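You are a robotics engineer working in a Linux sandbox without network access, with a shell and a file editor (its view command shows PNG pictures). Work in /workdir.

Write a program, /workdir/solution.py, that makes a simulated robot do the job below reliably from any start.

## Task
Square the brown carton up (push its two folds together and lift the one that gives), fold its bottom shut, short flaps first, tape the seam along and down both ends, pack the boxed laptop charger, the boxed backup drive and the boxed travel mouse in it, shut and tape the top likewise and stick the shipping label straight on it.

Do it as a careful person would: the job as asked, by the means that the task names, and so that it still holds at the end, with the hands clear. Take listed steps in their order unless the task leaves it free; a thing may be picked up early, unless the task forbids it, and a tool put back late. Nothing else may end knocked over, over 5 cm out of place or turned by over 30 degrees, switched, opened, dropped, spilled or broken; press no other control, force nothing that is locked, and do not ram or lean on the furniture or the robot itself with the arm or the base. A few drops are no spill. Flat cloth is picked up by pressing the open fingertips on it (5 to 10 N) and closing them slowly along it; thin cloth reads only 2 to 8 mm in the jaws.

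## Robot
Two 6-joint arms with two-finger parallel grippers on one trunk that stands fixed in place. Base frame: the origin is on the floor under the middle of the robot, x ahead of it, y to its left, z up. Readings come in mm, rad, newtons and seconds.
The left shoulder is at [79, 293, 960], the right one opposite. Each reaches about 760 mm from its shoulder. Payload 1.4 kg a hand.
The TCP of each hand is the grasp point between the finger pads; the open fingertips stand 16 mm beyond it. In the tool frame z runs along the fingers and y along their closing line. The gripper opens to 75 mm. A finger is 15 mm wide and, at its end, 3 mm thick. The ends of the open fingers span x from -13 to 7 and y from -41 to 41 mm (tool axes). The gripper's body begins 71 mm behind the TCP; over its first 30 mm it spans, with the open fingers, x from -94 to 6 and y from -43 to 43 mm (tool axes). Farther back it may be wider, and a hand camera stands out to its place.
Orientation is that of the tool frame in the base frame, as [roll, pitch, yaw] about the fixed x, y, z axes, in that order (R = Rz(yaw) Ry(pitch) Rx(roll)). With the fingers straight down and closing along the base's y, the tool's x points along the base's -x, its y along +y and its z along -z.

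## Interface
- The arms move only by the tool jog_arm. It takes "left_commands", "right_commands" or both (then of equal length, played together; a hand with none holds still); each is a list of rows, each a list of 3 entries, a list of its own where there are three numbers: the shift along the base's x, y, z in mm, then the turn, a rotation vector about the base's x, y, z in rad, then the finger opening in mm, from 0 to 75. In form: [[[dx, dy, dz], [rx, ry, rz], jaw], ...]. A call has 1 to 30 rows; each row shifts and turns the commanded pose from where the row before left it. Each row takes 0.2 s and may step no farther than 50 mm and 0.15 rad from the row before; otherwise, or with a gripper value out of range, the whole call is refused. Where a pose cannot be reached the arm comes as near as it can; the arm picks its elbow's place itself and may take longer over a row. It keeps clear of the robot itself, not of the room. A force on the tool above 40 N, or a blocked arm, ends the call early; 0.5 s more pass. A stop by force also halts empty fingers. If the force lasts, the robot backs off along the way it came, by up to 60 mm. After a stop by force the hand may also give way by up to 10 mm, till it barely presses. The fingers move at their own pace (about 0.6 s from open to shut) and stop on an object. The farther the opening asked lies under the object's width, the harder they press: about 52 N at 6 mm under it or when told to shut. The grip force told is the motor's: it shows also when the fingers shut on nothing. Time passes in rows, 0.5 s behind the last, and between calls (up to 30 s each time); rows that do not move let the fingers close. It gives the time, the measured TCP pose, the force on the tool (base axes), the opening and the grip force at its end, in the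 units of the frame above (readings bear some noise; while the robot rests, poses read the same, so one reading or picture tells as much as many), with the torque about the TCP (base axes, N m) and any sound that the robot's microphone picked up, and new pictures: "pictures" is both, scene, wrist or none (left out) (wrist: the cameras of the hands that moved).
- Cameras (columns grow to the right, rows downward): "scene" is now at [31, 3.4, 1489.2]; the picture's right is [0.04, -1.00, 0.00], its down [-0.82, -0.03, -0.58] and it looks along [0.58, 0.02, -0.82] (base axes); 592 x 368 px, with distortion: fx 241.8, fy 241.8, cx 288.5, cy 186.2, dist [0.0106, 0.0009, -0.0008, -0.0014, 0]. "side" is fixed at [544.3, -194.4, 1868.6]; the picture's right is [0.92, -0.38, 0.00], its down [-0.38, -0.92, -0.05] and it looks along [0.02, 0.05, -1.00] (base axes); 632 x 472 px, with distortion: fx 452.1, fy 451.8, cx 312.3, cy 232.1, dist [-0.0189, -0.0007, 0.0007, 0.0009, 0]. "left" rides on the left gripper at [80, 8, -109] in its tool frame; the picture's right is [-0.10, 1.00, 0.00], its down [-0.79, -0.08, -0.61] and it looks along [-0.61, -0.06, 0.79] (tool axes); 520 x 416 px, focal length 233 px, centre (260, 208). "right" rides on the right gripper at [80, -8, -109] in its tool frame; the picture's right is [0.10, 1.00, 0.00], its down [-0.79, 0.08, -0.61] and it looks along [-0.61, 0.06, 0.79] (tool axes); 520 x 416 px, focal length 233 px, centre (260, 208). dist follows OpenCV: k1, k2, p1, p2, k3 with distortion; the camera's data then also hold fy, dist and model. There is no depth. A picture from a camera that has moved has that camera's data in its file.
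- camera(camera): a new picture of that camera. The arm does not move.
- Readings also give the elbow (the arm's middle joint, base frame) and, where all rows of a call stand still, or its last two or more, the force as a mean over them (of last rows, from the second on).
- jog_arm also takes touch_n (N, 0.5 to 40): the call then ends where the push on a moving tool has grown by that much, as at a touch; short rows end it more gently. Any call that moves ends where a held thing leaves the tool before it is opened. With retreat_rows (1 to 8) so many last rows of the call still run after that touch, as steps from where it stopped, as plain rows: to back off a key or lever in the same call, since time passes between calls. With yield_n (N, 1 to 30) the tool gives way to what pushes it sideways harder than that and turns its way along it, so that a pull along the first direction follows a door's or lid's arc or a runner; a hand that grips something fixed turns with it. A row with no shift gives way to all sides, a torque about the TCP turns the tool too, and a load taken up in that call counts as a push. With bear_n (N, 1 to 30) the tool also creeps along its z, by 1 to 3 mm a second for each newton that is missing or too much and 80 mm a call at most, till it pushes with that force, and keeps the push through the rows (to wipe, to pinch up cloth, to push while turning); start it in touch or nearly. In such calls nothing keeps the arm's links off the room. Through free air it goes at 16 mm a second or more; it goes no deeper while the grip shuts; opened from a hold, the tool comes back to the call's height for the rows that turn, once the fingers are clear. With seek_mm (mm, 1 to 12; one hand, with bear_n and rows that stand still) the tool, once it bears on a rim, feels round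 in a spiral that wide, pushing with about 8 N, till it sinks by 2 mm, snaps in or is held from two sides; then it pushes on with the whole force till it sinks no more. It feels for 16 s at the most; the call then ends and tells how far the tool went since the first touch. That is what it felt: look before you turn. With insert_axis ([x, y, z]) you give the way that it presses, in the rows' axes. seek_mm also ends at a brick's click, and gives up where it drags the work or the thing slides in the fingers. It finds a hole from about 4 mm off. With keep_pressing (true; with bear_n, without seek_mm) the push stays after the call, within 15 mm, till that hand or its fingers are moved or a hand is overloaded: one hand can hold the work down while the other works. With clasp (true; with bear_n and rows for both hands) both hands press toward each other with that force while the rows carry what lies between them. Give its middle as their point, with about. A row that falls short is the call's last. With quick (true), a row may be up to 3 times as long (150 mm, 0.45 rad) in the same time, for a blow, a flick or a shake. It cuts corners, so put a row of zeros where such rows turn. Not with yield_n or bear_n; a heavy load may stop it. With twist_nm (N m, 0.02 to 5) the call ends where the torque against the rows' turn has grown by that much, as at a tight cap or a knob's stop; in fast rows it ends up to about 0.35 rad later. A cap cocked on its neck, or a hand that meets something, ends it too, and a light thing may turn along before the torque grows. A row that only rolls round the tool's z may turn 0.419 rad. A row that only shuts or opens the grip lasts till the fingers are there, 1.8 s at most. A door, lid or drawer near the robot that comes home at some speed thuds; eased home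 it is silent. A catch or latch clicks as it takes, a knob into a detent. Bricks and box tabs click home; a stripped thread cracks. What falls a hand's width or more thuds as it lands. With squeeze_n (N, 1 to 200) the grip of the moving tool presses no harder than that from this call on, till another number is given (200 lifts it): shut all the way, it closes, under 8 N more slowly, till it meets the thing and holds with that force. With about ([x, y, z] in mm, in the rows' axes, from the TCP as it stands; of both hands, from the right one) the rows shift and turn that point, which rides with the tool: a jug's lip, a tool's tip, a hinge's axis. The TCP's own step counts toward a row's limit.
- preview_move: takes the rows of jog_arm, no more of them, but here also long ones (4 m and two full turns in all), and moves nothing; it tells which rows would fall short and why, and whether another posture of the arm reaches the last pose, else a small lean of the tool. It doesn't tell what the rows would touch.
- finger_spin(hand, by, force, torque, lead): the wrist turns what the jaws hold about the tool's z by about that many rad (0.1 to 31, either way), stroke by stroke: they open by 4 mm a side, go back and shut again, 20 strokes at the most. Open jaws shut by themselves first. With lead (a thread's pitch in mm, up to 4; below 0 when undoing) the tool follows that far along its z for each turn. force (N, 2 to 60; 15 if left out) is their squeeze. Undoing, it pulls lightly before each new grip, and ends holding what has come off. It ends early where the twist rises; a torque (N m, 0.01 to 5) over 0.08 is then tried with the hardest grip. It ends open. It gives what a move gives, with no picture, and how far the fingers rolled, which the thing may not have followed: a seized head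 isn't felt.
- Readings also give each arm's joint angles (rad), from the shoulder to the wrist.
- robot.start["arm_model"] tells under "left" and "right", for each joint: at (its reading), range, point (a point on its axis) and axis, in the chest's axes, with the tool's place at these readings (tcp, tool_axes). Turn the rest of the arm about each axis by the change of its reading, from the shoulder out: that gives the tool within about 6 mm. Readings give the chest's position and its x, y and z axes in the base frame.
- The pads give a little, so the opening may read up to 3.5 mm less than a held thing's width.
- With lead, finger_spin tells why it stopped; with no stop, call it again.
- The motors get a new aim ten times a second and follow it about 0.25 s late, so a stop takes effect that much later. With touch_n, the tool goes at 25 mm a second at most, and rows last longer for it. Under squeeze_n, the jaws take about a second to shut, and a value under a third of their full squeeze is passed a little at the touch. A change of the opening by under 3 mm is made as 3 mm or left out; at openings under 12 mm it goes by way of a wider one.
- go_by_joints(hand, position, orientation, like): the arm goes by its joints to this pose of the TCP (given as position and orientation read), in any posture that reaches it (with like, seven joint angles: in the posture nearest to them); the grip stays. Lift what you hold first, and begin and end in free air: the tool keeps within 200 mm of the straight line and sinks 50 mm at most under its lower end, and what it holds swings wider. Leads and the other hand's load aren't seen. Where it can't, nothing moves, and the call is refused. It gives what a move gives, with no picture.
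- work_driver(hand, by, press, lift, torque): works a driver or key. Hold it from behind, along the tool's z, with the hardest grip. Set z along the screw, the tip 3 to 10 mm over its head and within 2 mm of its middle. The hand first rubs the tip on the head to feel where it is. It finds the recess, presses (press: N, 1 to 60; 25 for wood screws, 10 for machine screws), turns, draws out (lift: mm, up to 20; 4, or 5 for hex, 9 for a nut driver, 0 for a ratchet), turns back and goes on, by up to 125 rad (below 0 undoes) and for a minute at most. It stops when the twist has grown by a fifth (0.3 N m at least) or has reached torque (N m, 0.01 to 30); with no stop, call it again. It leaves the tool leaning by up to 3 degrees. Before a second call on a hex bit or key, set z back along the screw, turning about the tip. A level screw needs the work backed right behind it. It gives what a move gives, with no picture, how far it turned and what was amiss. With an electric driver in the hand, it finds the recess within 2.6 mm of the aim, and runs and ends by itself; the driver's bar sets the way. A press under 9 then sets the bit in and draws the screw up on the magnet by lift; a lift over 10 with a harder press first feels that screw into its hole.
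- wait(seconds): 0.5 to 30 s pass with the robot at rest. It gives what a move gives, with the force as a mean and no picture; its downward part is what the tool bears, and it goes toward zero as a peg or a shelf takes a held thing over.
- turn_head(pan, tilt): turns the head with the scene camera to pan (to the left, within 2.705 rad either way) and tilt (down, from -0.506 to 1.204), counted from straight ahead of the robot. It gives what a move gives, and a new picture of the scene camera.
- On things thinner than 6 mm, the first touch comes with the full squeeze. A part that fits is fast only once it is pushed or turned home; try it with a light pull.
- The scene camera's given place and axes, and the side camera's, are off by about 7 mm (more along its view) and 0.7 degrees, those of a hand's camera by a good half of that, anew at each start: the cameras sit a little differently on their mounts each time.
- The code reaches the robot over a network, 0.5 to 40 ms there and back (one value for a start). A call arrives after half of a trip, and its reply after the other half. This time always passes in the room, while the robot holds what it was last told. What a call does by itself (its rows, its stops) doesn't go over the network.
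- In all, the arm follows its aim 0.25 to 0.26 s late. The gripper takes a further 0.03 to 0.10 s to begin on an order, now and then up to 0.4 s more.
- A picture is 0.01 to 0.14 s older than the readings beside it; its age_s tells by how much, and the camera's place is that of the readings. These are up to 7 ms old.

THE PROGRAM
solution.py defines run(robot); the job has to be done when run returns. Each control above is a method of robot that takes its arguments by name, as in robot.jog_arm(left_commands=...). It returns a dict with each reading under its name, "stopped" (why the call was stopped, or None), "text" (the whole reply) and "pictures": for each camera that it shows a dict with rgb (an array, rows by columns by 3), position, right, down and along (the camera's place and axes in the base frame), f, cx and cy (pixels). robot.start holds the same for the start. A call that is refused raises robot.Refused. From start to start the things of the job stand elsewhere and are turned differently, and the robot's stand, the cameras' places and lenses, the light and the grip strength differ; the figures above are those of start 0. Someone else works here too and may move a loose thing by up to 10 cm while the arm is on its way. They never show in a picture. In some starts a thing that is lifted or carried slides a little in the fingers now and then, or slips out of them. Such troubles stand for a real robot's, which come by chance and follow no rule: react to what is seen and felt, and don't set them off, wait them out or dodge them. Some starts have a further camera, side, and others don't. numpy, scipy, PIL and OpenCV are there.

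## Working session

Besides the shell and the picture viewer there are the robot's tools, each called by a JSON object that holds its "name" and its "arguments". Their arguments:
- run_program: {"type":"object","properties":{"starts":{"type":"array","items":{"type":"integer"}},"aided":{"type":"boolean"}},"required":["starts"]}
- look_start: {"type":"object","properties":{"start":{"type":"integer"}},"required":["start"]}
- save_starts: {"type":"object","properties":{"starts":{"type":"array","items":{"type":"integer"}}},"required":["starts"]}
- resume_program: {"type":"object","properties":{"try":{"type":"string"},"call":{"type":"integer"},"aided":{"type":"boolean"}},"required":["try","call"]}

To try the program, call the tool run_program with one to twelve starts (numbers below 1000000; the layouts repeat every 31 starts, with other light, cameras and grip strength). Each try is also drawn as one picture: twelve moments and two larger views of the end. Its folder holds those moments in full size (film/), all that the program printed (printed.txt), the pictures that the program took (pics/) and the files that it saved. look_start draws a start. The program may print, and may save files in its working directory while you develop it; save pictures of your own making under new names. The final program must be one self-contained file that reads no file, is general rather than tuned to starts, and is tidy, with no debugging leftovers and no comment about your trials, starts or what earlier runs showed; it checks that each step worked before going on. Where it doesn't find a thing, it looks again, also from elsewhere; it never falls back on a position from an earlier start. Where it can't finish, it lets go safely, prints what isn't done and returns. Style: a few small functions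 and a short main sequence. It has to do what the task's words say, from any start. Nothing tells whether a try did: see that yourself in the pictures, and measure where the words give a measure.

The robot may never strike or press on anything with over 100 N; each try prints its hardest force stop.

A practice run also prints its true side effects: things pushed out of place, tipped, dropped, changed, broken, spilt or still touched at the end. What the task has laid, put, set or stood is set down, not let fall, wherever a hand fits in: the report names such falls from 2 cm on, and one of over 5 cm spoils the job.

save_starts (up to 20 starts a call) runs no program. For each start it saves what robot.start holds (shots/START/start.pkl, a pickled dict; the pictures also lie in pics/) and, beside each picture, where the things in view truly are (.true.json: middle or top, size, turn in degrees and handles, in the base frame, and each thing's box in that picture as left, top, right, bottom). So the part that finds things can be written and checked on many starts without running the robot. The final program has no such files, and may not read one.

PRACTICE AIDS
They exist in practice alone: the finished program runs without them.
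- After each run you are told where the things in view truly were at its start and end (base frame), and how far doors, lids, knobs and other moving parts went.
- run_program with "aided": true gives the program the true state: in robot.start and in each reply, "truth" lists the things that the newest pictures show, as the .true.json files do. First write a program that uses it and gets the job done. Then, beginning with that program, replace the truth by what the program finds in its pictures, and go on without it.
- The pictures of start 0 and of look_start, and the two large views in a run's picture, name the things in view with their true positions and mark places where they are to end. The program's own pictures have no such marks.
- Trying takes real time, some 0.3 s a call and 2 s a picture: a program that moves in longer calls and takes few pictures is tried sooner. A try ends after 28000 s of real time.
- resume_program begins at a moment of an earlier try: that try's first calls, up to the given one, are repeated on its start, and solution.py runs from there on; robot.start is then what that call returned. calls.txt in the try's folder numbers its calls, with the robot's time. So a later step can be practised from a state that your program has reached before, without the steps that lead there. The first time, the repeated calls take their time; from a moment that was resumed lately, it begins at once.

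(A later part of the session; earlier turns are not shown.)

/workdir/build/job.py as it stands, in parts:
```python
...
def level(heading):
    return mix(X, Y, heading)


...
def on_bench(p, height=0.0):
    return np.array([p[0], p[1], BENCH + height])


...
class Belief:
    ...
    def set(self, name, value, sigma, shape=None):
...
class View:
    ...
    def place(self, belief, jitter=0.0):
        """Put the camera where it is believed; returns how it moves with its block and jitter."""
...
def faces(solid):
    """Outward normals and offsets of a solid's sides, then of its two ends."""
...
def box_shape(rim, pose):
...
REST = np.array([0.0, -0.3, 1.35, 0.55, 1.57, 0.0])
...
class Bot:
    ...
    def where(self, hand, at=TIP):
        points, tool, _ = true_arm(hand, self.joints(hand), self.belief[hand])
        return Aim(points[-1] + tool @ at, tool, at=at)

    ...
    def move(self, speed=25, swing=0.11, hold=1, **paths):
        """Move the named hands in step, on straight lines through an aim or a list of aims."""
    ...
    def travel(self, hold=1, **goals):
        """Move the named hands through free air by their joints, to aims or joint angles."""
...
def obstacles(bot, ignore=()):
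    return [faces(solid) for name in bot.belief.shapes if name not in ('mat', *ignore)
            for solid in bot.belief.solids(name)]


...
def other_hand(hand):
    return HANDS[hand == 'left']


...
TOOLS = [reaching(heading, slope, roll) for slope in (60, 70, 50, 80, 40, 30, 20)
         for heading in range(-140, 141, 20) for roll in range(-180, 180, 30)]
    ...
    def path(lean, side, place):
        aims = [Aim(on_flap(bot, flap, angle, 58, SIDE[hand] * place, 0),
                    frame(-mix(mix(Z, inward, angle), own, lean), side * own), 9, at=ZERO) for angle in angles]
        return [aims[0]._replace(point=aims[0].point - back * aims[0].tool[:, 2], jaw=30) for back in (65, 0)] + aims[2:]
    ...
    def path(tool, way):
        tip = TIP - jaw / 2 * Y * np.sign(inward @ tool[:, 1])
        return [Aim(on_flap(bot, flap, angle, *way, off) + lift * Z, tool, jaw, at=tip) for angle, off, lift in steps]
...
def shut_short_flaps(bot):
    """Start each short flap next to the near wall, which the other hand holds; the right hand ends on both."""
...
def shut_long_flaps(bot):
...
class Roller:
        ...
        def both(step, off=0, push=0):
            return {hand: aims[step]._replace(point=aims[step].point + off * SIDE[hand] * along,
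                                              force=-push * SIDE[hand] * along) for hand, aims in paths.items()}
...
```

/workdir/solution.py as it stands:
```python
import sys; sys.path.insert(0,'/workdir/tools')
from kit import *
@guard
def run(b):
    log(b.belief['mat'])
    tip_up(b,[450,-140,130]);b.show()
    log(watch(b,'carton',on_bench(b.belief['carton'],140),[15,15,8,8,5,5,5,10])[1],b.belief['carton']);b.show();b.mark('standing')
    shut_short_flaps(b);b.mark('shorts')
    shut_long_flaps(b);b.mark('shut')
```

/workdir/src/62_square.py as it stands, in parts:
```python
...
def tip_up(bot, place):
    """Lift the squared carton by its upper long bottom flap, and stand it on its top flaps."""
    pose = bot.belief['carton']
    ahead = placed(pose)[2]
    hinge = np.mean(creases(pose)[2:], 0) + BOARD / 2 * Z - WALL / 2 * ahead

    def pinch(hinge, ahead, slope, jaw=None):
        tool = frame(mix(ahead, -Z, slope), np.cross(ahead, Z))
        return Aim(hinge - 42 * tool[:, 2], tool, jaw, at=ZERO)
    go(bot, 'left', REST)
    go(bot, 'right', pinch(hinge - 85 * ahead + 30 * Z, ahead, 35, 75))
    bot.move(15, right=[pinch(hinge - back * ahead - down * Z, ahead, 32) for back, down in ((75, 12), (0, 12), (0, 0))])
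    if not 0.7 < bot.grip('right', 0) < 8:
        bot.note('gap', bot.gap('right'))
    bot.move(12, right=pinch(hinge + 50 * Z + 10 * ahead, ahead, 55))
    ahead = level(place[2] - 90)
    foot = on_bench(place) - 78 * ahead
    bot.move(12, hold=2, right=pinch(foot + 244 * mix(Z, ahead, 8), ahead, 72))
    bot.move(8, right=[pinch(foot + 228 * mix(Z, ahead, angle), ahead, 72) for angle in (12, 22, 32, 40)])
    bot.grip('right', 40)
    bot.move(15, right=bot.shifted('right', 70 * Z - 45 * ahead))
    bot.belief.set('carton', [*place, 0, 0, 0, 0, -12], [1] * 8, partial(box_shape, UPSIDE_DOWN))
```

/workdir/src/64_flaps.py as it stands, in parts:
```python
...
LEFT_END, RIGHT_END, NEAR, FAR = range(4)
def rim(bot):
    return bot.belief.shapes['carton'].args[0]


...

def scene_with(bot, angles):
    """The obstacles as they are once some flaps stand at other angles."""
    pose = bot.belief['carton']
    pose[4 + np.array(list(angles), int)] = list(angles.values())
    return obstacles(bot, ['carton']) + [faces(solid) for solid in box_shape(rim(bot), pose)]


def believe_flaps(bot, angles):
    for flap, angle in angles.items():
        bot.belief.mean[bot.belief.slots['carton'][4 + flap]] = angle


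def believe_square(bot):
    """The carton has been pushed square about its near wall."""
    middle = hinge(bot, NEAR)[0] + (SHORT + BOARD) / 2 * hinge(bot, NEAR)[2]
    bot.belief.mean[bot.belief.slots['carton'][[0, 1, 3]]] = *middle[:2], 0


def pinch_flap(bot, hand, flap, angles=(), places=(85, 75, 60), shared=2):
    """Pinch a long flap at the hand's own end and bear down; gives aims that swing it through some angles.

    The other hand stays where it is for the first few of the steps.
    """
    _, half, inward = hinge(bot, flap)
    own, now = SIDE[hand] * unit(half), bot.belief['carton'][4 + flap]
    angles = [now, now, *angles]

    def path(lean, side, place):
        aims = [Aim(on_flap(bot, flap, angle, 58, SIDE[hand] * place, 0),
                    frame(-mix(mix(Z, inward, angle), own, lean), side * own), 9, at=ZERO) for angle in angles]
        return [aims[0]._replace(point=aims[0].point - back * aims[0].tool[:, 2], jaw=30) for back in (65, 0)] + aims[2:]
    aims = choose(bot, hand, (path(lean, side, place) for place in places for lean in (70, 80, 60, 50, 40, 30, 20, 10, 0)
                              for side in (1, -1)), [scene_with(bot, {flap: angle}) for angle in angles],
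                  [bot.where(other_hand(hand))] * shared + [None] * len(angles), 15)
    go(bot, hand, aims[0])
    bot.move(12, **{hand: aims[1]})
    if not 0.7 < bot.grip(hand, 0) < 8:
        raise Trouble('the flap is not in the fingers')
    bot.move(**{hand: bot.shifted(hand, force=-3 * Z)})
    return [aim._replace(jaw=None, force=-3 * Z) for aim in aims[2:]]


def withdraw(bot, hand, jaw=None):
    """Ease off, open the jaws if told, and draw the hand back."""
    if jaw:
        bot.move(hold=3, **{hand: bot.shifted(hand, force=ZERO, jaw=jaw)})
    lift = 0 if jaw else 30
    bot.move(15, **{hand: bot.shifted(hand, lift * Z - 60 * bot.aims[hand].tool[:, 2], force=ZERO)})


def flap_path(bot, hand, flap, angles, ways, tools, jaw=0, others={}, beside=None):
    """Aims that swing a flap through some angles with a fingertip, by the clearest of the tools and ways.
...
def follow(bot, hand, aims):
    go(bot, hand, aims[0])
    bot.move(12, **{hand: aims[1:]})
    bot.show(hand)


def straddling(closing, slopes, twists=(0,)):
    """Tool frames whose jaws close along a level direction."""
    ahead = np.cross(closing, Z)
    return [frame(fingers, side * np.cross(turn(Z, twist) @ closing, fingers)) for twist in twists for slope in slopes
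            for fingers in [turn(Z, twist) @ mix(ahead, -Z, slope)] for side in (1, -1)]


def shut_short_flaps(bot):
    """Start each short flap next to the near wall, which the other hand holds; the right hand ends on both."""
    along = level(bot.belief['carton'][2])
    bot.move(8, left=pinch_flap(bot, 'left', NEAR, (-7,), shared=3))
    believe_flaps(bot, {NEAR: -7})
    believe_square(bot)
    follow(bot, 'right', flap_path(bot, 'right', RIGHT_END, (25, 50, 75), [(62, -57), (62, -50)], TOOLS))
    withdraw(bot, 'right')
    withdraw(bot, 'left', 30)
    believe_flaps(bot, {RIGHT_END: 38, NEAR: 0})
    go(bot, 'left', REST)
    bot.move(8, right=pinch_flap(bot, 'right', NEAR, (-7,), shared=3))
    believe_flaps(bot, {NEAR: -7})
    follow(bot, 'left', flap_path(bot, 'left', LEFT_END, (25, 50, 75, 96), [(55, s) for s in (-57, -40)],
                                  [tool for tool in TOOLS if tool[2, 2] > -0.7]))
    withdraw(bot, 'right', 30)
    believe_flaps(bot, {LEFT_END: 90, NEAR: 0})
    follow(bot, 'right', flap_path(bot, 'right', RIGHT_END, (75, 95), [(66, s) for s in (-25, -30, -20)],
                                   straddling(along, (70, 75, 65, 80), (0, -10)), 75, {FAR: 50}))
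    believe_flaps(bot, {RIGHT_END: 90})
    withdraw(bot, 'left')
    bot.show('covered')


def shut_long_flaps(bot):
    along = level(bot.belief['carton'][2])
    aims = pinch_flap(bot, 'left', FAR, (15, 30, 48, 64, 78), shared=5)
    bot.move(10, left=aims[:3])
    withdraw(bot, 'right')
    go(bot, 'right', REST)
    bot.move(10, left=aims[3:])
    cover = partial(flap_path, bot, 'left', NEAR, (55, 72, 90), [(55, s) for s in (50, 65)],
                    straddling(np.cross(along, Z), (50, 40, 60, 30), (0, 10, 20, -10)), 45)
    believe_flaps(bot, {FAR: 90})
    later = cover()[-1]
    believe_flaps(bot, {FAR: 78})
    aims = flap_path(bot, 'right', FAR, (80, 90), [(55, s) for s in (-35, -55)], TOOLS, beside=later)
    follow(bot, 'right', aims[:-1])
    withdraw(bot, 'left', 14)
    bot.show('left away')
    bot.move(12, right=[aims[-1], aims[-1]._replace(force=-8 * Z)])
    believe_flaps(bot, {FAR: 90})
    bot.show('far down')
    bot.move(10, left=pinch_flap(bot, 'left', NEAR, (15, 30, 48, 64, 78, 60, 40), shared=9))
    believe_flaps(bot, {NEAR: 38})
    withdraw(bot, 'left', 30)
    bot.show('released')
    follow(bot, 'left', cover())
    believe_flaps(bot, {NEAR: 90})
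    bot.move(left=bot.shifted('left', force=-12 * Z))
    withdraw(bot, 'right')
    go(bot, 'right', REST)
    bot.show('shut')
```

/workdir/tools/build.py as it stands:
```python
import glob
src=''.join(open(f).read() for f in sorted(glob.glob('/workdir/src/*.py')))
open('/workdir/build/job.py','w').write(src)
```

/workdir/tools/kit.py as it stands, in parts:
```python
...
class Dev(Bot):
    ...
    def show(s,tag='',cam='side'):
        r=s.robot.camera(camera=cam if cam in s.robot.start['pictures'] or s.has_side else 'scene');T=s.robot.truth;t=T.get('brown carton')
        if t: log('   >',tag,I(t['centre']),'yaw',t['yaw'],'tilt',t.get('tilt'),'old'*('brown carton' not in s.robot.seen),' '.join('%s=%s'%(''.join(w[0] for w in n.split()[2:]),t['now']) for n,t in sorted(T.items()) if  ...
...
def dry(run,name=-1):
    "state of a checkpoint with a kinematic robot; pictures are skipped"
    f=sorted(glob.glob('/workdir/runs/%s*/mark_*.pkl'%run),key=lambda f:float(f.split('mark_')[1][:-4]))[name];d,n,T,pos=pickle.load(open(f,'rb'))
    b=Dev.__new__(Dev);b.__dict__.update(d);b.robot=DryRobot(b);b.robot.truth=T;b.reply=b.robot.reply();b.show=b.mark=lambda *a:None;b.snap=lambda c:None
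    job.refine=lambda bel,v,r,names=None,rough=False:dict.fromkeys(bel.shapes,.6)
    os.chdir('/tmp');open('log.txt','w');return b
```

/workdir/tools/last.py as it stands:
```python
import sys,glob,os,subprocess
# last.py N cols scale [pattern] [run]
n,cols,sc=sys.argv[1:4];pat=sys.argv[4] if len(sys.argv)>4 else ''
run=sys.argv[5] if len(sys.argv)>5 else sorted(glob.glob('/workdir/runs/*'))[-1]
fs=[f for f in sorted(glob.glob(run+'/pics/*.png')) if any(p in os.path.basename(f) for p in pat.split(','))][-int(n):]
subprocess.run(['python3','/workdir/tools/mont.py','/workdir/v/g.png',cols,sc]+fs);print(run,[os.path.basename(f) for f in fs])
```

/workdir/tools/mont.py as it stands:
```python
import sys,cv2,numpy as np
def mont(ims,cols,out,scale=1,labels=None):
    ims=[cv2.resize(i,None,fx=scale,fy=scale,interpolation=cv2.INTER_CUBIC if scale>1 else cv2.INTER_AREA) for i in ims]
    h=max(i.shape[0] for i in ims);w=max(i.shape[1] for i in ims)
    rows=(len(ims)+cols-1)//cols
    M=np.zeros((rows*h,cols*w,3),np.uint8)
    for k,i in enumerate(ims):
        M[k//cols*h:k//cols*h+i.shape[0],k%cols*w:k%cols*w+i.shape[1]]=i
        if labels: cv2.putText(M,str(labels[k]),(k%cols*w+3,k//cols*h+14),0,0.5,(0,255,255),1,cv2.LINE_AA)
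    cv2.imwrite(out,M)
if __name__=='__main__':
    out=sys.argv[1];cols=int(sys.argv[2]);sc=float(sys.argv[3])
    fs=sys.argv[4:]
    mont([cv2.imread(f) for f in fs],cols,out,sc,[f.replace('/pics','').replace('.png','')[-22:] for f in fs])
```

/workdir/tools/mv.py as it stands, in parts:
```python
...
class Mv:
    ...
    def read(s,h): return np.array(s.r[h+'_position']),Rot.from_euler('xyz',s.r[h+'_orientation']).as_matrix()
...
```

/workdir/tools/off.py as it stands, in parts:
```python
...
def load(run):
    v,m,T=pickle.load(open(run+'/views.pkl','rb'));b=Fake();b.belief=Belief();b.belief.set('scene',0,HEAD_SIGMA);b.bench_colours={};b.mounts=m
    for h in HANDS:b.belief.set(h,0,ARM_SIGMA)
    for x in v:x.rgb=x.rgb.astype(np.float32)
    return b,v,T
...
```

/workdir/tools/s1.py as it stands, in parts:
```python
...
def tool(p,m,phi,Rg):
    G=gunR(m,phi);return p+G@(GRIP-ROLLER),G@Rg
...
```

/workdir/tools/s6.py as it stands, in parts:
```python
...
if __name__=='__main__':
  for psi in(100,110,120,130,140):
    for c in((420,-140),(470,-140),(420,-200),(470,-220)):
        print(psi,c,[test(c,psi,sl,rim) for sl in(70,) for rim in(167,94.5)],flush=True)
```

```bash
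cd /workdir && cat > tools/g1.py <<'EOF'
import sys; sys.path.insert(0,'/workdir/tools')
from kit import *
import kit
from multiprocessing import Pool
def ev(a):
    psi,x,y=a;out=[]
    for rm in(167,94.5):
        b=dry('035');kit.log=lambda *a:None;E=[];b.note=lambda *w:E.append(w[2]) if w[0]=='ease' else None
        b.belief.set('carton',[x,y,psi,-10*(rm>100),0,0,0,-5],[1]*8,partial(box_shape,rm));b.travel(left=REST,right=REST)
        try: shut_short_flaps(b);shut_long_flaps(b)
        except Trouble as e: pass
        out.append(E)
    return a,out
if __name__=='__main__':
    with Pool(2) as p:
        for r in p.imap(ev,[(psi,x,y) for psi in(110,120,130) for x in(430,470) for y in(-100,-150,-200)]):print(*r,flush=True)
EOF
OMP_NUM_THREADS=1 python3 tools/g1.py; cat tools/s5.py | head -20; python3 - <<'EOF'
import pickle
L=pickle.load(open('/workdir/tools/layouts.pkl','rb'))
print(type(L));
k=list(L)[0] if isinstance(L,dict) else 0
print(L[k])
EOF
```

```text
(110, 430, -100) [[10, 10, -3], [13, 14, 15, 22, 13, -7]]
(110, 430, -150) [[10, 13, 0], [10, 14, 15, 22, 13, -1]]
(110, 430, -200) [[10, 13, 1, 22, 13, 11, 18, 25, 14, 25], [10, 14, 15, 22, 13, 10, 18, 25, 14, 25]]
(110, 470, -100) [[10, 9, -11], [13, 14, 15, 22, 13, -2]]
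(110, 470, -150) [[10, 10, -6], [10, 14, 15, 22, 13, 8, 18, 25, 14, 25]]
(110, 470, -200) [[10, 10, -4], [10, 13, 15, 22, 13, 11, 18, 25, 14, 25]]
(120, 430, -100) [[10, 9, -4], [13, 6, 15, 25, 13, -5]]
(120, 430, -150) [[10, 9, -1], [10, 13, 15, 25, 13, 2, 18, 25, 14, 25]]
(120, 430, -200) [[10, 5, 0, 25, 13, 11, 18, 23, 14, 25], [10, 13, 15, 25, 13, 10, 18, 25, 14, 25]]
(120, 470, -100) [[10, 9, -11], [11, 6, 15, 25, 13, -2]]
(120, 470, -150) [[10, 5, -7], [10, 13, 15, 25, 13, 7, 18, 25, 14, 25]]
(120, 470, -200) [[10, 5, -5], [10, 12, 15, 25, 13, 11, 18, 25, 14, 25]]
(130, 430, -100) [[10, 9, -4], [13, 6, 15, 22, 13, -2]]
(130, 430, -150) [[10, 10, -2], [10, 10, 15, 22, 13, 6, 18, 25, 8, 25]]
(130, 430, -200) [[10, 12, -8], [10, 10, 15, 22, 13, 10, 18, 25, 14, 12]]
(130, 470, -100) [[10, -2], [10, 5, 11, 22, 13, 0, 18, 20, 8, 24]]
(130, 470, -150) [[10, 2, -8], [10, 8, 12, 22, 13, 10, 18, 22, 14, 18]]
(130, 470, -200) [[10, 1, -13], [10, 10, 11, 22, 13, 11, 18, 25, 14, 12]]
import sys;sys.path.insert(0,'/workdir/build')
from job import *
def gun_pose(c,psi,rim,along,h,tilt,G):
    a=level(psi);x,y=mix(-Z,a,tilt),mix(-a,-Z,tilt);A=np.column_stack([x,y,np.cross(x,y)])
    p=on_bench(c,rim+1.75+h)+along*a
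    return Aim(p,A@G,None,ZERO,G.T@(ROLLER-HANDLE)),A
PATH=[(-160,-40,15),(-120.5,-58,15),(-120.5,0,15),(-100,12,10),(0,12,-15),(60,12,-40),(108,12,-55),(120.5,-20,-57),(120.5,-58,-57),(135,-58,-25),(170,-20,-30)]
if __name__=='__main__':
  for roll in(180,0):
   for sl in(50,70,90):
    G=reaching(0,sl,roll)
    for psi in range(90,200,15):
        best=[]
        for cx in range(380,601,30):
            for cy in range(-300,151,40):
                r=99
                for rim in(167,94.5):
                    for p in PATH:
                        a,_=gun_pose((cx,cy),psi,rim,*p,G);r=min(r,inverse('right',tcp_of(a),a.tool)[1])
                        if r<0:break
<class 'dict'>
{'mat': array([ 545., -100.,    2.]), 'charger': array([401., 106.,  69.]), 'drive': array([509.,  51.,  73.]), 'mouse': array([490., 237., 179.]), 'feeder': array([607.,  66., -94.]), 'flat': array([ 531.23173553, -232.81730377,  -86.        ]), 'T': {'brown carton': {'name': 'brown carton', 'centre': [526.0, -158.0, 742.0], 'size': [210.0, 91.0, 4.0], 'yaw': -86.0, 'tilt': 0, 'foot_top_z': [740.0, 743.0], 'box': [40, 180, 155, 222]}, 'boxed laptop charger': {'name': 'boxed laptop charger', 'centre': [401.0, 106.0, 757.0], 'size': [120.0, 55.0, 34.0], 'yaw': 69.0, 'tilt': 0, 'foot_top_z': [740.0, 774.0], 'box': [170, 98, 268, 169]}, 'brown carton inside': {'name': 'brown carton inside', 'top': [486.0, -161.0, 818.0], 'size': [198.0, 138.0], 'yaw': -86.0}, 'boxed backup drive': {'name': 'boxed backup drive', 'centre': [509.0, 51.0, 752.0], 'size': [100.0, 52.0, 24.0], 'yaw': 73.0, 'tilt': 0, 'foot_top_z': [740.0, 764.0], 'box': [166, 176, 232, 219]}, 'boxed travel mouse': {'name': 'boxed travel mouse', 'centre': [490.0, 237.0, 758.0], 'size': [95.0, 56.0, 36.0], 'yaw': 179.0, 'tilt': 0, 'foot_top_z':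 [740.0, 776.0], 'box': [293, 150, 339, 215]}, 'shipping label': {'name': 'shipping label', 'centre': [607.0, 66.0, 815.0], 'size': [76.0, 114.0, 0.0], 'yaw': -94.0, 'tilt': 0, 'foot_top_z': [814.0, 816.0], 'box': [205, 242, 238, 283]}, 'brown carton left bottom flap': {'name': 'brown carton left bottom flap', 'centre': [444.0, -134.0, 748.0], 'handles': [[416.0, -160.0, 749.0]], 'moves': 'turns', 'axis': [0.08, -1.0, 0.03], 'pivot': [482.0, -131.0, 748.0], 'now': 0.0, 'shut_open': [90.0, 0.0], 'box': [7, 140, 128, 197]}, 'brown carton front bottom flap': {'name': 'brown carton front bottom flap', 'centre': [442.0, -165.0, 742.0], 'handles': [[410.0, -133.0, 742.0]], 'moves': 'turns', 'axis': [-0.08, 1.0, 0.0], 'pivot': [480.0, -162.0, 742.0], 'now': 0.0, 'shut_open': [90.0, 0.0], 'box': [0, 136, 128, 193]}, 'brown carton back bottom flap': {'name': 'brown carton back bottom flap', 'centre': [454.0, -314.0, 751.0], 'handles': [[427.0, -350.0, 751.0]], 'moves': 'turns', 'axis': [0.08, -1.0, 0.0], 'pivot': [492.0, -311.0, 751.0], 'now': 0.0, 'shut_open': [90.0, 0.0], 'box': [0, 154, 41, 201]}, 'brown carton left wall': {'name': 'brown carton left wall', 'centre': [523.0, -128.0, 748.0], 'moves': 'turns', 'axis': [-1.0, -0.08, 0.0], 'pivot': [529.0, -203.0, 749.0], 'now': 2.0, 'shut_open': [90.0, 0.0], 'box': [44, 183, 153, 232]}, 'label feeder': {'name': 'label feeder', 'centre': [633.0, 64.0, 777.0], 'size': [120.0, 118.0, 75.0], 'yaw': -94.0, 'tilt': 0, 'foot_top_z': [740.0, 815.0], 'box': [205, 225, 251, 290]}, 'brown carton back wall': {'name': 'brown carton back wall', 'centre': [537.0, -308.0, 751.0], 'moves': 'turns', 'axis': [-1.0, -0.08, 0.0], 'pivot': [545.0, -412.0, 749.0], 'now': 178.0, 'shut_open': [90.0, 0.0], 'box': [0, 194, 79, 243]}, 'brown carton left top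 flap': {'name': 'brown carton left top flap', 'centre': [603.0, -122.0, 748.0], 'handles': [[633.0, -120.0, 748.0]], 'moves': 'turns', 'axis': [-0.08, 1.0, -0.03], 'pivot': [565.0, -125.0, 748.0], 'now': 0.0, 'shut_open': [90.0, 0.0], 'box': [79, 222, 156, 257]}, 'brown carton front top flap': {'name': 'brown carton front top flap', 'centre': [609.0, -152.0, 742.0], 'handles': [[639.0, -149.0, 742.0]], 'moves': 'turns', 'axis': [0.08, -1.0, 0.0], 'pivot': [571.0, -155.0, 742.0], 'now': 0.0, 'shut_open': [90.0, 0.0], 'box': [79, 222, 157, 255]}, 'brown carton back top flap': {'name': 'brown carton back top flap', 'centre': [621.0, -301.0, 751.0], 'handles': [[650.0, -299.0, 751.0]], 'moves': 'turns', 'axis': [-0.08, 1.0, 0.0], 'pivot': [583.0, -304.0, 751.0], 'now': 0.0, 'shut_open': [90.0, 0.0], 'box': [0, 234, 101, 268]}}}
```

```bash
cd /workdir && python3 - <<'EOF'
p='src/64_flaps.py';s=open(p).read()
a=s.index('def shut_short_flaps');b=s.index('def shut_long_flaps')
s=s[:a]+'''def shut_short_flaps(bot):
    """Fold each short flap next to the near wall, while the other hand holds; the right hand ends on both."""
    along = level(bot.belief['carton'][2])
    bot.move(8, left=pinch_flap(bot, 'left', NEAR, (-7,), shared=3))
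    believe_flaps(bot, {NEAR: -7})
    believe_square(bot)
    follow(bot, 'right', flap_path(bot, 'right', RIGHT_END, (25, 50, 75, 96), [(60, -55), (60, -45)], TOOLS))
    withdraw(bot, 'left', 30)
    believe_flaps(bot, {RIGHT_END: 90, NEAR: 0})
    follow(bot, 'left', flap_path(bot, 'left', LEFT_END, (25, 50, 75, 96), [(55, s) for s in (-40, -55, -20)],
                                  [tool for tool in TOOLS if tool[2, 2] > -0.7]))
    withdraw(bot, 'right')
    believe_flaps(bot, {LEFT_END: 90, RIGHT_END: 48})
    follow(bot, 'right', flap_path(bot, 'right', RIGHT_END, (75, 95), [(66, s) for s in (-25, -30, -20)],
                                   straddling(along, (70, 75, 65, 80), (0, -10)), 75, {FAR: 50}))
    believe_flaps(bot, {RIGHT_END: 90})
    withdraw(bot, 'left')
    bot.show('covered')


'''+s[b:]
open(p,'w').write(s)
EOF
python3 tools/build.py; sed -i 's/for psi in(110,120,130) for x in(430,470) for y in(-100,-150,-200)/for psi in(120,130) for x in(430,470) for y in(-140,-180,-220)/' tools/g1.py;  OMP_NUM_THREADS=1 python3 tools/g1.py; sed -i 's/for psi in(100,110,120,130,140)/for psi in(120,130)/; s/for c in((420,-140),(470,-140),(420,-200),(470,-220))/for c in((430,-150),(470,-150),(430,-180),(470,-180),(430,-220))/' tools/s6.py; python3 tools/s6.py; python3 - <<'EOF'
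import pickle,numpy as np
L=pickle.load(open('/workdir/tools/layouts.pkl','rb'))
print([tuple(np.round(L[k]['mat']).astype(int).tolist()) for k in L])
EOF
```

```text
(120, 430, -140) [[10, 4, 25, 13, 10, 18, 25, 14, 25], [10, 5, 25, 13, -2]]
(120, 430, -180) [[10, 4, 25, 13, 11, 18, 24, 14, 25], [10, 7, 25, 13, 8, 18, 25, 14, 25]]
(120, 430, -220) [[10, 2, 25, 13, 11, 18, 20, 14, 25], [10, 5, 25, 13, 10, 18, 25, 14, 25]]
(120, 470, -140) [[10, 4, 25, 13, 11, 18, 19, 14, 25], [10, 5, 25, 13, 4, 18, 25, 14, 25]]
(120, 470, -180) [[10, 0], [10, 5, 25, 13, 10, 18, 25, 14, 25]]
(120, 470, -220) [[10, 1, 25, 13, 11, 18, 17, 14, 18], [10, 5, 25, 13, 11, 18, 25, 14, 25]]
(130, 430, -140) [[10, 3, 24, 13, 10, 18, 20, 14, 24], [10, 4, 24, 13, 2, 18, 25, 7, 25]]
(130, 430, -180) [[10, 1, 24, 13, 11, 18, 20, 14, 24], [10, 4, 24, 13, 10, 18, 25, 12, 25]]
(130, 430, -220) [[10, 2, 13, 13, 11, 18, 20, 14, 20], [10, 4, 24, 13, 11, 18, 25, 14, 11]]
(130, 470, -140) [[10, 1, 24, 12, 11, 18, 18, 14, 25], [10, 4, 24, 13, 10, 18, 20, 14, 24]]
(130, 470, -180) [[10, 0, 24, 13, 11, 18, 18, 14, 23], [10, 4, 24, 13, 10, 18, 23, 14, 18]]
(130, 470, -220) [[10, -1], [10, 4, 14, 13, 11, 18, 25, 14, 10]]
120 (430, -150) [(23, (-4, 50, -90, 40, -45, 27)), (23, (6, 50, -90, 40, -45, 36))]
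120 (470, -150) [(28, (-17, 50, -90, 40, -90, 10)), (28, (-4, 50, -90, 40, -45, 18))]
120 (430, -180) [(24, (1, 50, -90, 40, -45, 21)), (24, (14, 50, -90, 40, -45, 29))]
120 (470, -180) [(29, (-17, 50, -75, 40, -45, 23)), (29, (-2, 50, -90, 40, -45, 12))]
120 (430, -220) [(25, (11, 50, -90, 40, -45, 11)), (25, (21, 50, -90, 40, -45, 19))]
130 (430, -150) [(28, (32, 20, -90, 40, -45, 20)), (28, (34, 20, -90, 40, -45, 29))]
130 (470, -150) [(16, (24, 50, -90, 40, -45, 16)), (31, (27, 50, -90, 40, -45, 25))]
130 (430, -180) [(24, (27, 50, -90, 40, -45, 27)), (27, (34, 20, -90, 40, -45, 22))]
130 (470, -180) [(9, (19, 50, -90, 40, -45, 10)), (25, (27, 50, -90, 40, -45, 18))]
130 (430, -220) [(13, (27, 50, -90, 40, -45, 17)), (21, (27, 50, -90, 40, -45, 25))]
[(545, -100, 2), (495, -5, 2), (505, 15, 2), (505, -10, 4), (450, -75, 2), (485, -45, 2), (520, 50, 36), (495, -30, 2), (550, -115, -2), (540, -115, 6), (455, -85, -2), (530, -85, 2), (550, -50, -2), (445, -50, -36), (565, -20, -2), (550, -125, 2), (565, -60, 32), (550, -130, -2), (480, -50, 2), (505, -130, 2), (520, 20, 32), (570, -155, 2), (435, -135, -46), (555, -135, 2), (570, -25, 18), (575, -60, -22), (560, -135, -2), (540, -125, 2), (495, -15, 2), (545, -125, 2), (500, -130, 2)]
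```

```bash
cd /workdir && sed -i "s/RIGHT_END, (25, 50, 75, 96), \[(60, -55), (60, -45)\], TOOLS/RIGHT_END, (25, 50, 72), [(62, -55), (62, -48)], TOOLS/; s/believe_flaps(bot, {RIGHT_END: 90, NEAR: 0})/believe_flaps(bot, {RIGHT_END: 72, NEAR: 0})/; s/{LEFT_END: 90, RIGHT_END: 48}/{LEFT_END: 90, RIGHT_END: 35}/; s/RIGHT_END, (75, 95), \[(66/RIGHT_END, (55, 75, 95), [(66/" src/64_flaps.py && sed -i 's/\[450,-140,130\]/[450,-170,130]/' solution.py && python3 tools/build.py; sed -i 's/for psi in(120,130) for x in(430,470) for y in(-140,-180,-220)/for psi in(130,) for x in(430,450,470,490) for y in(-170,)/' tools/g1.py;  OMP_NUM_THREADS=1 python3 tools/g1.py
```

```text
(130, 430, -170) [[10, 12, 24, 13, 11, 18, 20, 14, 24], [10, 13, 24, 13, 10, 18, 25, 10, 25]]
(130, 450, -170) [[10, 6, 24, 13, 11, 18, 18, 14, 25], [10, 12, 24, 13, 10, 18, 25, 14, 25]]
(130, 470, -170) [[10, 5, 24, 11, 11, 18, 18, 14, 23], [10, 12, 24, 13, 10, 18, 23, 14, 18]]
(130, 490, -170) [[10, 5, 24, 11, 11, 18, 13, 14, 23], [10, 12, 24, 13, 10, 18, 20, 14, 22]]
```

{"name": "resume_program", "arguments": {"try": "035_start1", "call": 97, "aided": true}}

```text
start 1: the program ran to its end; ended at 259 s after 26 calls; force stops 0; side effects: carton left bottom is still touched; carton front bottom is still touched; picture: runs/060_start1/film.png
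truly, at the start (base frame, mm): brown carton middle [450.0, -115.0, 742.0], turned -90.0 degrees; boxed laptop charger middle [350.0, 186.0, 757.0], turned 62.0 degrees; brown carton inside top [410.0, -115.0, 818.0], turned -90.0 degrees; boxed backup drive middle [489.0, 132.0, 752.0], turned -122.0 degrees; boxed travel mouse middle [402.0, 323.0, 758.0], turned 32.0 degrees; shipping label middle [614.0, 120.0, 815.0], turned -90.0 degrees; brown carton left bottom flap middle [370.0, -85.0, 748.0], turned to 0.0 degrees (shut 90.0, open 0.0); brown carton front bottom flap middle [366.0, -115.0, 742.0], turned to 0.0 degrees (shut 90.0, open 0.0); brown carton left wall middle [450.0, -85.0, 748.0], turned to 2.0 degrees (shut 90.0, open 0.0); brown carton back bottom flap middle [366.0, -265.0, 751.0], turned to 0.0 degrees (shut 90.0, open 0.0); brown carton back wall middle [450.0, -265.0, 751.0], turned to 178.0 degrees (shut 90.0, open 0.0); brown carton left top flap middle [530.0, -85.0, 748.0], turned to 0.0 degrees (shut 90.0, open 0.0); brown carton front top flap middle [534.0, -115.0, 742.0], turned to 0.0 degrees (shut 90.0, open 0.0); brown carton back top flap middle [534.0, -265.0, 751.0], turned to 0.0 degrees (shut 90.0, open 0.0); label feeder middle [640.0, 120.0, 777.0], turned -90.0 degrees
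truly, at the end (base frame, mm): brown carton middle [339.0, -200.0, 861.0], turned -51.0 degrees; boxed laptop charger middle [350.0, 186.0, 757.0], turned 62.0 degrees; brown carton inside top [398.0, -153.0, 903.0], turned -51.0 degrees; boxed backup drive middle [489.0, 132.0, 752.0], turned -122.0 degrees; boxed travel mouse middle [402.0, 323.0, 758.0], turned 32.0 degrees; shipping label middle [614.0, 120.0, 815.0], turned -90.0 degrees; brown carton front bottom flap middle [336.0, -202.0, 945.0], turned to -1.0 degrees (shut 90.0, open 0.0); brown carton left bottom flap middle [346.0, -93.0, 937.0], turned to 32.7 degrees (shut 90.0, open 0.0); brown carton left wall middle [336.0, -75.0, 863.0], turned to 84.3 degrees (shut 90.0, open 0.0); brown carton back bottom flap middle [465.0, -118.0, 949.0], turned to 1.2 degrees (shut 90.0, open 0.0); brown carton right bottom flap middle [469.0, -243.0, 943.0], turned to -1.3 degrees (shut 90.0, open 0.0); brown carton back wall middle [467.0, -116.0, 865.0], turned to 95.7 degrees (shut 90.0, open 0.0); brown carton left top flap middle [338.0, -73.0, 784.0], turned to 0.1 degrees (shut 90.0, open 0.0); brown carton front top flap middle [342.0, -198.0, 778.0], turned to 2.1 degrees (shut 90.0, open 0.0); brown carton right wall middle [470.0, -241.0, 863.0], turned to 84.3 degrees (shut 90.0, open 0.0); brown carton back top flap middle [468.0, -115.0, 782.0], turned to 1.1 degrees (shut 90.0, open 0.0)
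truly, parts that move: brown carton left bottom flap turns from 90 (shut) to 0 (open) degrees: 0 at the start, 0 to 32.8 on the way, 32.7 at the end; brown carton front bottom flap turns from 90 (shut) to 0 (open) degrees: 0 at the start, -7.3 to 0 on the way, -1 at the end; brown carton left wall turns from 90 (shut) to 0 (open) degrees: 2 at the start, 2 to 135 on the way, 84.3 at the end; brown carton back bottom flap turns from 90 (shut) to 0 (open) degrees: 0 at the start, -25 to 17.3 on the way, 1.2 at the end; brown carton back wall turns from 90 (shut) to 0 (open) degrees: 178 at the start, 45 to 178 on the way, 95.7 at the end; brown carton left top flap turns from 90 (shut) to 0 (open) degrees: 0 at the start, 0 to 3.4 on the way, 0.1 at the end; brown carton front top flap turns from 90 (shut) to 0 (open) degrees: 0 at the start, -2.7 to 4.9 on the way, 2.1 at the end; brown carton back top flap turns from 90 (shut) to 0 (open) degrees: 0 at the start, -0.8 to 4.3 on the way, 1.1 at the end
```

```bash
cd /workdir && tools/lg 60 190; python3 tools/last.py 6 3 0.7 side,left,right
```

```text
[500.2 -82.5 0.3]
go:781 213 l [440 299 1332] e [0 0 -6] [1 1 0] F [1 1 1] g75 
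go:781 218 r [293 -143 942] e [-3 -1 -4] [0 1 1] F [0 1 0] g75 
tip_up:998 220 r [379 -145 912] e [-1 -2 -3] [0 0 -1] F [0 -1 -1] g75 
tip_up:999 222 r [382 -146 919] e [2 -3 5] [0 -2 -1] F [0 0 0] g3 
tip_up:1001 224 r [406 -145 982] e [5 -1 5] [0 -3 -1] F [0 -1 2] g2 
tip_up:1004 226 r [405 -207 1020] e [-1 -1 -2] [0 0 0] F [-1 -1 -2] g2 
tip_up:1005 230 r [486 -137 958] e [-7 -2 3] [0 1 0] F [-3 -2 7] g2 
tip_up:1006 232 r [488 -136 953] e [-4 -2 -1] [0 1 0] F [-1 0 1] g40 
tip_up:1007 234 r [458 -163 1021] e [0 0 -4] [0 0 0] F [-1 1 -2] g40 
 > [343 -196 861] yaw -51 tilt 90 lw=73.5 
go:781 235 l [440 299 1332] e [0 -1 -6] [1 1 0] F [0 0 0] g75 
go:781 241 r [439 -300 1332] e [-1 0 -6] [-1 1 1] F [2 0 1] g40 
 # ease left 25 (-75, 45, 0)
go:781 245 l [408 3 1073] e [3 2 2] [0 -1 1] F [1 0 0] g75 
 # ease right 25 (28, 55, 0)
go:781 248 r [328 -238 1101] e [2 -1 2] [0 -1 -1] F [0 0 0] g74 
watch:857 249 l [408 3 1072] e [2 2 1] [0 -1 1] F [0 0 0] g75 
watch:857 249 r [327 -238 1100] e [1 -1 2] [0 -1 0] F [0 0 0] g74 
0.7187993680884676 [414.2 -167.4 129.7 -16. 0.3 -1.3 -0.4 1. ]
 > [343 -196 861] yaw -51 tilt 90 lw=73.5 
MARK standing call 117 t 250.5
 # ease left 10 (-50, 60, 1)
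go:781 254 l [268 -109 1023] e [-1 -1 2] [0 0 -1] F [-1 2 -2] g30 
pinch_fla:1065 255 l [294 -148 984] e [4 -15 19] [-5 -2 0] F [-3 1 10] g30 
pinch_fla:1066 257 l [299 -145 982] e [9 -12 17] [-4 -3 0] F [-1 0 12] g2 
pinch_fla:1068 258 l [298 -145 983] e [8 -12 18] [-4 -3 0] F [1 1 17] g2 
 TROUBLE a pose is out of reach [array([301, -158, 968])]
FAILED Trouble('a pose is out of reach') [('run', 8), ('shut_short_flaps', 1115), ('move', 635)]
 > [339 -200 861] yaw -51 tilt 88 ftf=2.1 lbf=32.7 lw=84.3 
/workdir/runs/060_start1 ['133_side.png', '141_left.png', '142_right.png', '143_side.png', '151_side.png']
```

View /workdir/v/g.png

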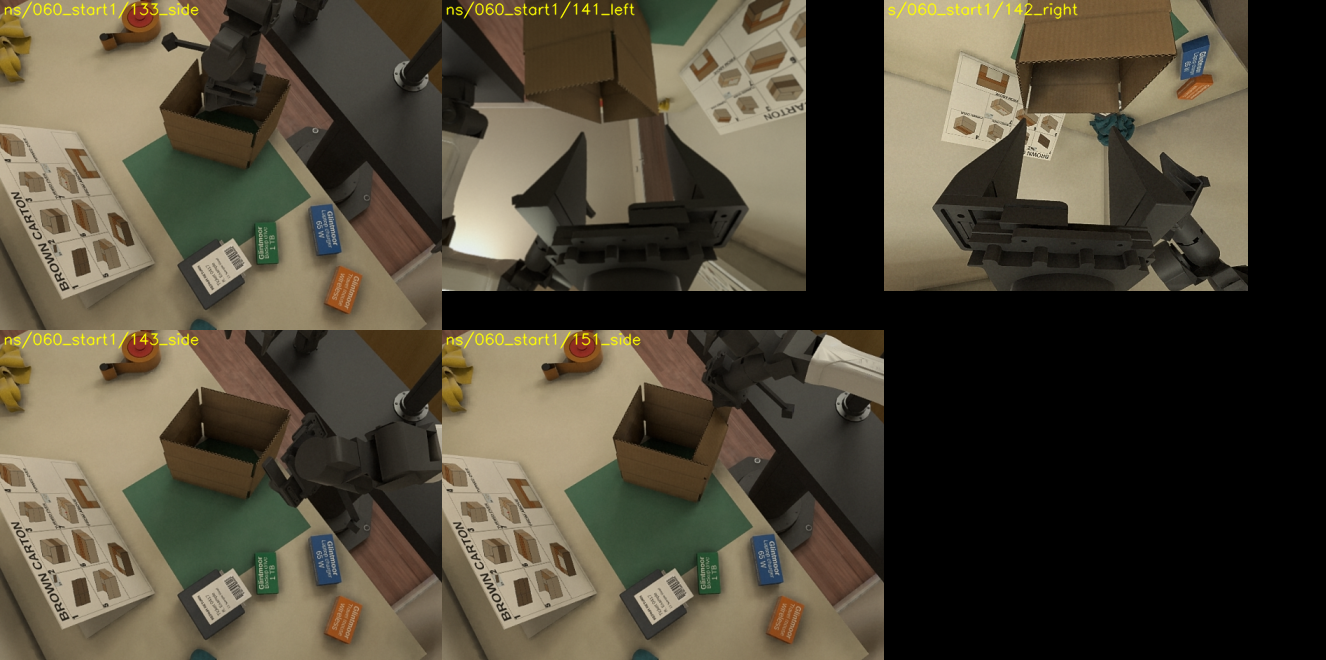

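```bash
cd /workdir && python3 - <<'EOF'
p='src/64_flaps.py';s=open(p).read()
s=s.replace('''def scene_with(bot, angles):
    """The obstacles as they are once some flaps stand at other angles."""
    pose = bot.belief['carton']
    pose[4 + np.array(list(angles), int)] = list(angles.values())
    return obstacles(bot, ['carton']) + [faces(solid) for solid in box_shape(rim(bot), pose)]
''','''def scene_with(bot, angles, held=-1):
    """The obstacles as they are once some flaps stand at other angles, without a flap that is held."""
    pose = bot.belief['carton']
    pose[4 + np.array(list(angles), int)] = list(angles.values())
    return obstacles(bot, ['carton']) + [faces(solid) for k, solid in enumerate(box_shape(rim(bot), pose))
                                         if k != 2 * held + 1]
''')
s=s.replace("places=(85, 75, 60)","places=(85, 75, 60, 45)").replace("[scene_with(bot, {flap: angle}) for angle in angles],\n                  [bot.where(other_hand(hand))] * shared + [None] * len(angles), 15)","[scene_with(bot, {}, flap)],\n                  [bot.where(other_hand(hand))] * shared + [None] * len(angles), 22)")
open(p,'w').write(s)
p='src/62_square.py';s=open(p).read()
s=s.replace("foot = on_bench(place) - 78 * ahead","foot = on_bench(place) - 56 * ahead - 44 * level(place[2])")
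s=s.replace("for angle in (12, 22, 32, 40)])","for angle in (12, 22, 30, 36)])")
open(p,'w').write(s)
EOF
python3 tools/build.py; OMP_NUM_THREADS=1 python3 tools/g1.py
```

```text
(130, 430, -170) [[22, 8, 24, 13, 11, 18, 20, 14, 24], [22, 13, 24, 13, 10, 18, 25, 10, 25]]
(130, 450, -170) [[22, 6, 24, 13, 11, 18, 18, 14, 25], [22, 7, 24, 13, 10, 18, 25, 14, 25]]
(130, 470, -170) [[22, 5, 24, 11, 11, 18, 18, 14, 23], [22, 7, 24, 13, 10, 18, 23, 14, 18]]
(130, 490, -170) [[22, 5, 24, 11, 11, 18, 13, 14, 23], [22, 6, 24, 13, 11, 18, 20, 14, 22]]
```

{"name": "resume_program", "arguments": {"try": "035_start1", "call": 97, "aided": true}}

```text
start 1: the program ran to its end; ended at 258 s after 24 calls; force stops 0; side effects: none; picture: runs/061_start1/film.png
truly, at the start (base frame, mm): brown carton middle [450.0, -115.0, 742.0], turned -90.0 degrees; boxed laptop charger middle [350.0, 186.0, 757.0], turned 62.0 degrees; brown carton inside top [410.0, -115.0, 818.0], turned -90.0 degrees; boxed backup drive middle [489.0, 132.0, 752.0], turned -122.0 degrees; boxed travel mouse middle [402.0, 323.0, 758.0], turned 32.0 degrees; shipping label middle [614.0, 120.0, 815.0], turned -90.0 degrees; brown carton left bottom flap middle [370.0, -85.0, 748.0], turned to 0.0 degrees (shut 90.0, open 0.0); brown carton front bottom flap middle [366.0, -115.0, 742.0], turned to 0.0 degrees (shut 90.0, open 0.0); brown carton left wall middle [450.0, -85.0, 748.0], turned to 2.0 degrees (shut 90.0, open 0.0); brown carton back bottom flap middle [366.0, -265.0, 751.0], turned to 0.0 degrees (shut 90.0, open 0.0); brown carton back wall middle [450.0, -265.0, 751.0], turned to 178.0 degrees (shut 90.0, open 0.0); brown carton left top flap middle [530.0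, -85.0, 748.0], turned to 0.0 degrees (shut 90.0, open 0.0); brown carton front top flap middle [534.0, -115.0, 742.0], turned to 0.0 degrees (shut 90.0, open 0.0); brown carton back top flap middle [534.0, -265.0, 751.0], turned to 0.0 degrees (shut 90.0, open 0.0); label feeder middle [640.0, 120.0, 777.0], turned -90.0 degrees
truly, at the end (base frame, mm): brown carton middle [370.0, -237.0, 861.0], turned -41.0 degrees; boxed laptop charger middle [350.0, 186.0, 757.0], turned 62.0 degrees; brown carton inside top [420.0, -178.0, 901.0], turned -41.0 degrees; boxed backup drive middle [489.0, 132.0, 752.0], turned -122.0 degrees; boxed travel mouse middle [402.0, 323.0, 758.0], turned 32.0 degrees; shipping label middle [614.0, 120.0, 815.0], turned -90.0 degrees; brown carton left bottom flap middle [355.0, -126.0, 941.0], turned to 1.1 degrees (shut 90.0, open 0.0); brown carton front bottom flap middle [370.0, -237.0, 945.0], turned to -0.8 degrees (shut 90.0, open 0.0); brown carton left wall middle [354.0, -125.0, 861.0], turned to 73.0 degrees (shut 90.0, open 0.0); brown carton back bottom flap middle [499.0, -154.0, 945.0], turned to 1.1 degrees (shut 90.0, open 0.0); brown carton back wall middle [499.0, -153.0, 861.0], turned to 107.0 degrees (shut 90.0, open 0.0); brown carton right bottom flap middle [516.0, -266.0, 941.0], turned to -1.4 degrees (shut 90.0, open 0.0); brown carton left top flap middle [354.0, -125.0, 782.0], turned to 0.0 degrees (shut 90.0, open 0.0); brown carton front top flap middle [371.0, -236.0, 778.0], turned to 1.4 degrees (shut 90.0, open 0.0); brown carton right wall middle [516.0, -265.0, 861.0], turned to 73.0 degrees (shut 90.0, open 0.0); brown carton back top flap middle [500.0, -153.0, 778.0], turned to -0.7 degrees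 (shut 90.0, open 0.0)
truly, parts that move: brown carton left bottom flap turns from 90 (shut) to 0 (open) degrees: 0 at the start, 0 to 1.1 on the way, 1.1 at the end; brown carton front bottom flap turns from 90 (shut) to 0 (open) degrees: 0 at the start, -0.8 to 0 on the way, -0.8 at the end; brown carton left wall turns from 90 (shut) to 0 (open) degrees: 2 at the start, 2 to 78.9 on the way, 73 at the end; brown carton back bottom flap turns from 90 (shut) to 0 (open) degrees: 0 at the start, -24.7 to 14 on the way, 1.1 at the end; brown carton back wall turns from 90 (shut) to 0 (open) degrees: 178 at the start, 101.1 to 178 on the way, 107 at the end; brown carton left top flap turns from 90 (shut) to 0 (open) degrees: 0 at the start, 0 to 1.2 on the way, 0 at the end; brown carton front top flap turns from 90 (shut) to 0 (open) degrees: 0 at the start, 0 to 4.2 on the way, 1.4 at the end; brown carton back top flap turns from 90 (shut) to 0 (open) degrees: 0 at the start, -0.8 to 0 on the way, -0.7 at the end
```

```bash
cd /workdir && tools/lg 24 190
```

```text
tip_up:999 222 r [382 -146 919] e [2 -3 4] [0 -2 -1] F [0 0 0] g3 
tip_up:1001 224 r [407 -145 983] e [6 -1 6] [0 -3 0] F [0 0 1] g2 
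tip_up:1004 226 r [451 -227 1021] e [0 0 0] [0 0 0] F [-1 0 -1] g2 !!2
tip_up:1005 230 r [521 -163 964] e [-7 -1 0] [0 1 1] F [-2 -1 1] g2 
tip_up:1006 232 r [524 -163 964] e [-4 -1 -1] [0 1 0] F [-1 -1 0] g40 
tip_up:1007 234 r [494 -190 1031] e [1 1 -4] [0 0 0] F [-1 1 -2] g40 
 > [381 -217 861] yaw -51 tilt 90 lw=73 
go:781 235 l [439 300 1333] e [-1 0 -5] [1 1 0] F [0 0 0] g75 
go:781 241 r [439 -299 1332] e [0 0 -6] [-1 1 0] F [0 0 -1] g40 
 # ease left 25 (-75, 45, 0)
go:781 245 l [408 2 1071] e [3 1 0] [0 -1 1] F [0 1 -2] g75 
 # ease right 25 (28, 55, 0)
go:781 248 r [328 -238 1102] e [2 -1 4] [0 -1 0] F [-1 0 0] g74 
watch:857 249 l [407 1 1071] e [2 0 0] [0 -1 1] F [-1 0 0] g75 
watch:857 249 r [328 -238 1102] e [2 -1 4] [0 -1 0] F [0 0 0] g74 
0.6707692307692308 [452.8 -189.6 129.4 -16.5 0. -1.2 -0.7 1.8]
 > [381 -217 861] yaw -51 tilt 90 lw=73 
MARK standing call 117 t 250.4
 # ease left 11 (-50, 30, 1)
go:781 255 l [316 -140 994] e [-1 2 -4] [1 0 -1] F [0 0 0] g30 
pinch_fla:1066 257 l [352 -182 965] e [-1 3 0] [1 0 0] F [-1 2 -1] g30 
pinch_fla:1067 258 l [352 -182 965] e [-1 3 0] [1 0 0] F [-1 1 0] g0 
FAILED Trouble('the flap is not in the fingers') [('run', 8), ('shut_short_flaps', 1116), ('pinch_flap', 1068)]
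 > [370 -237 861] yaw -41 tilt 90 lw=73 
```

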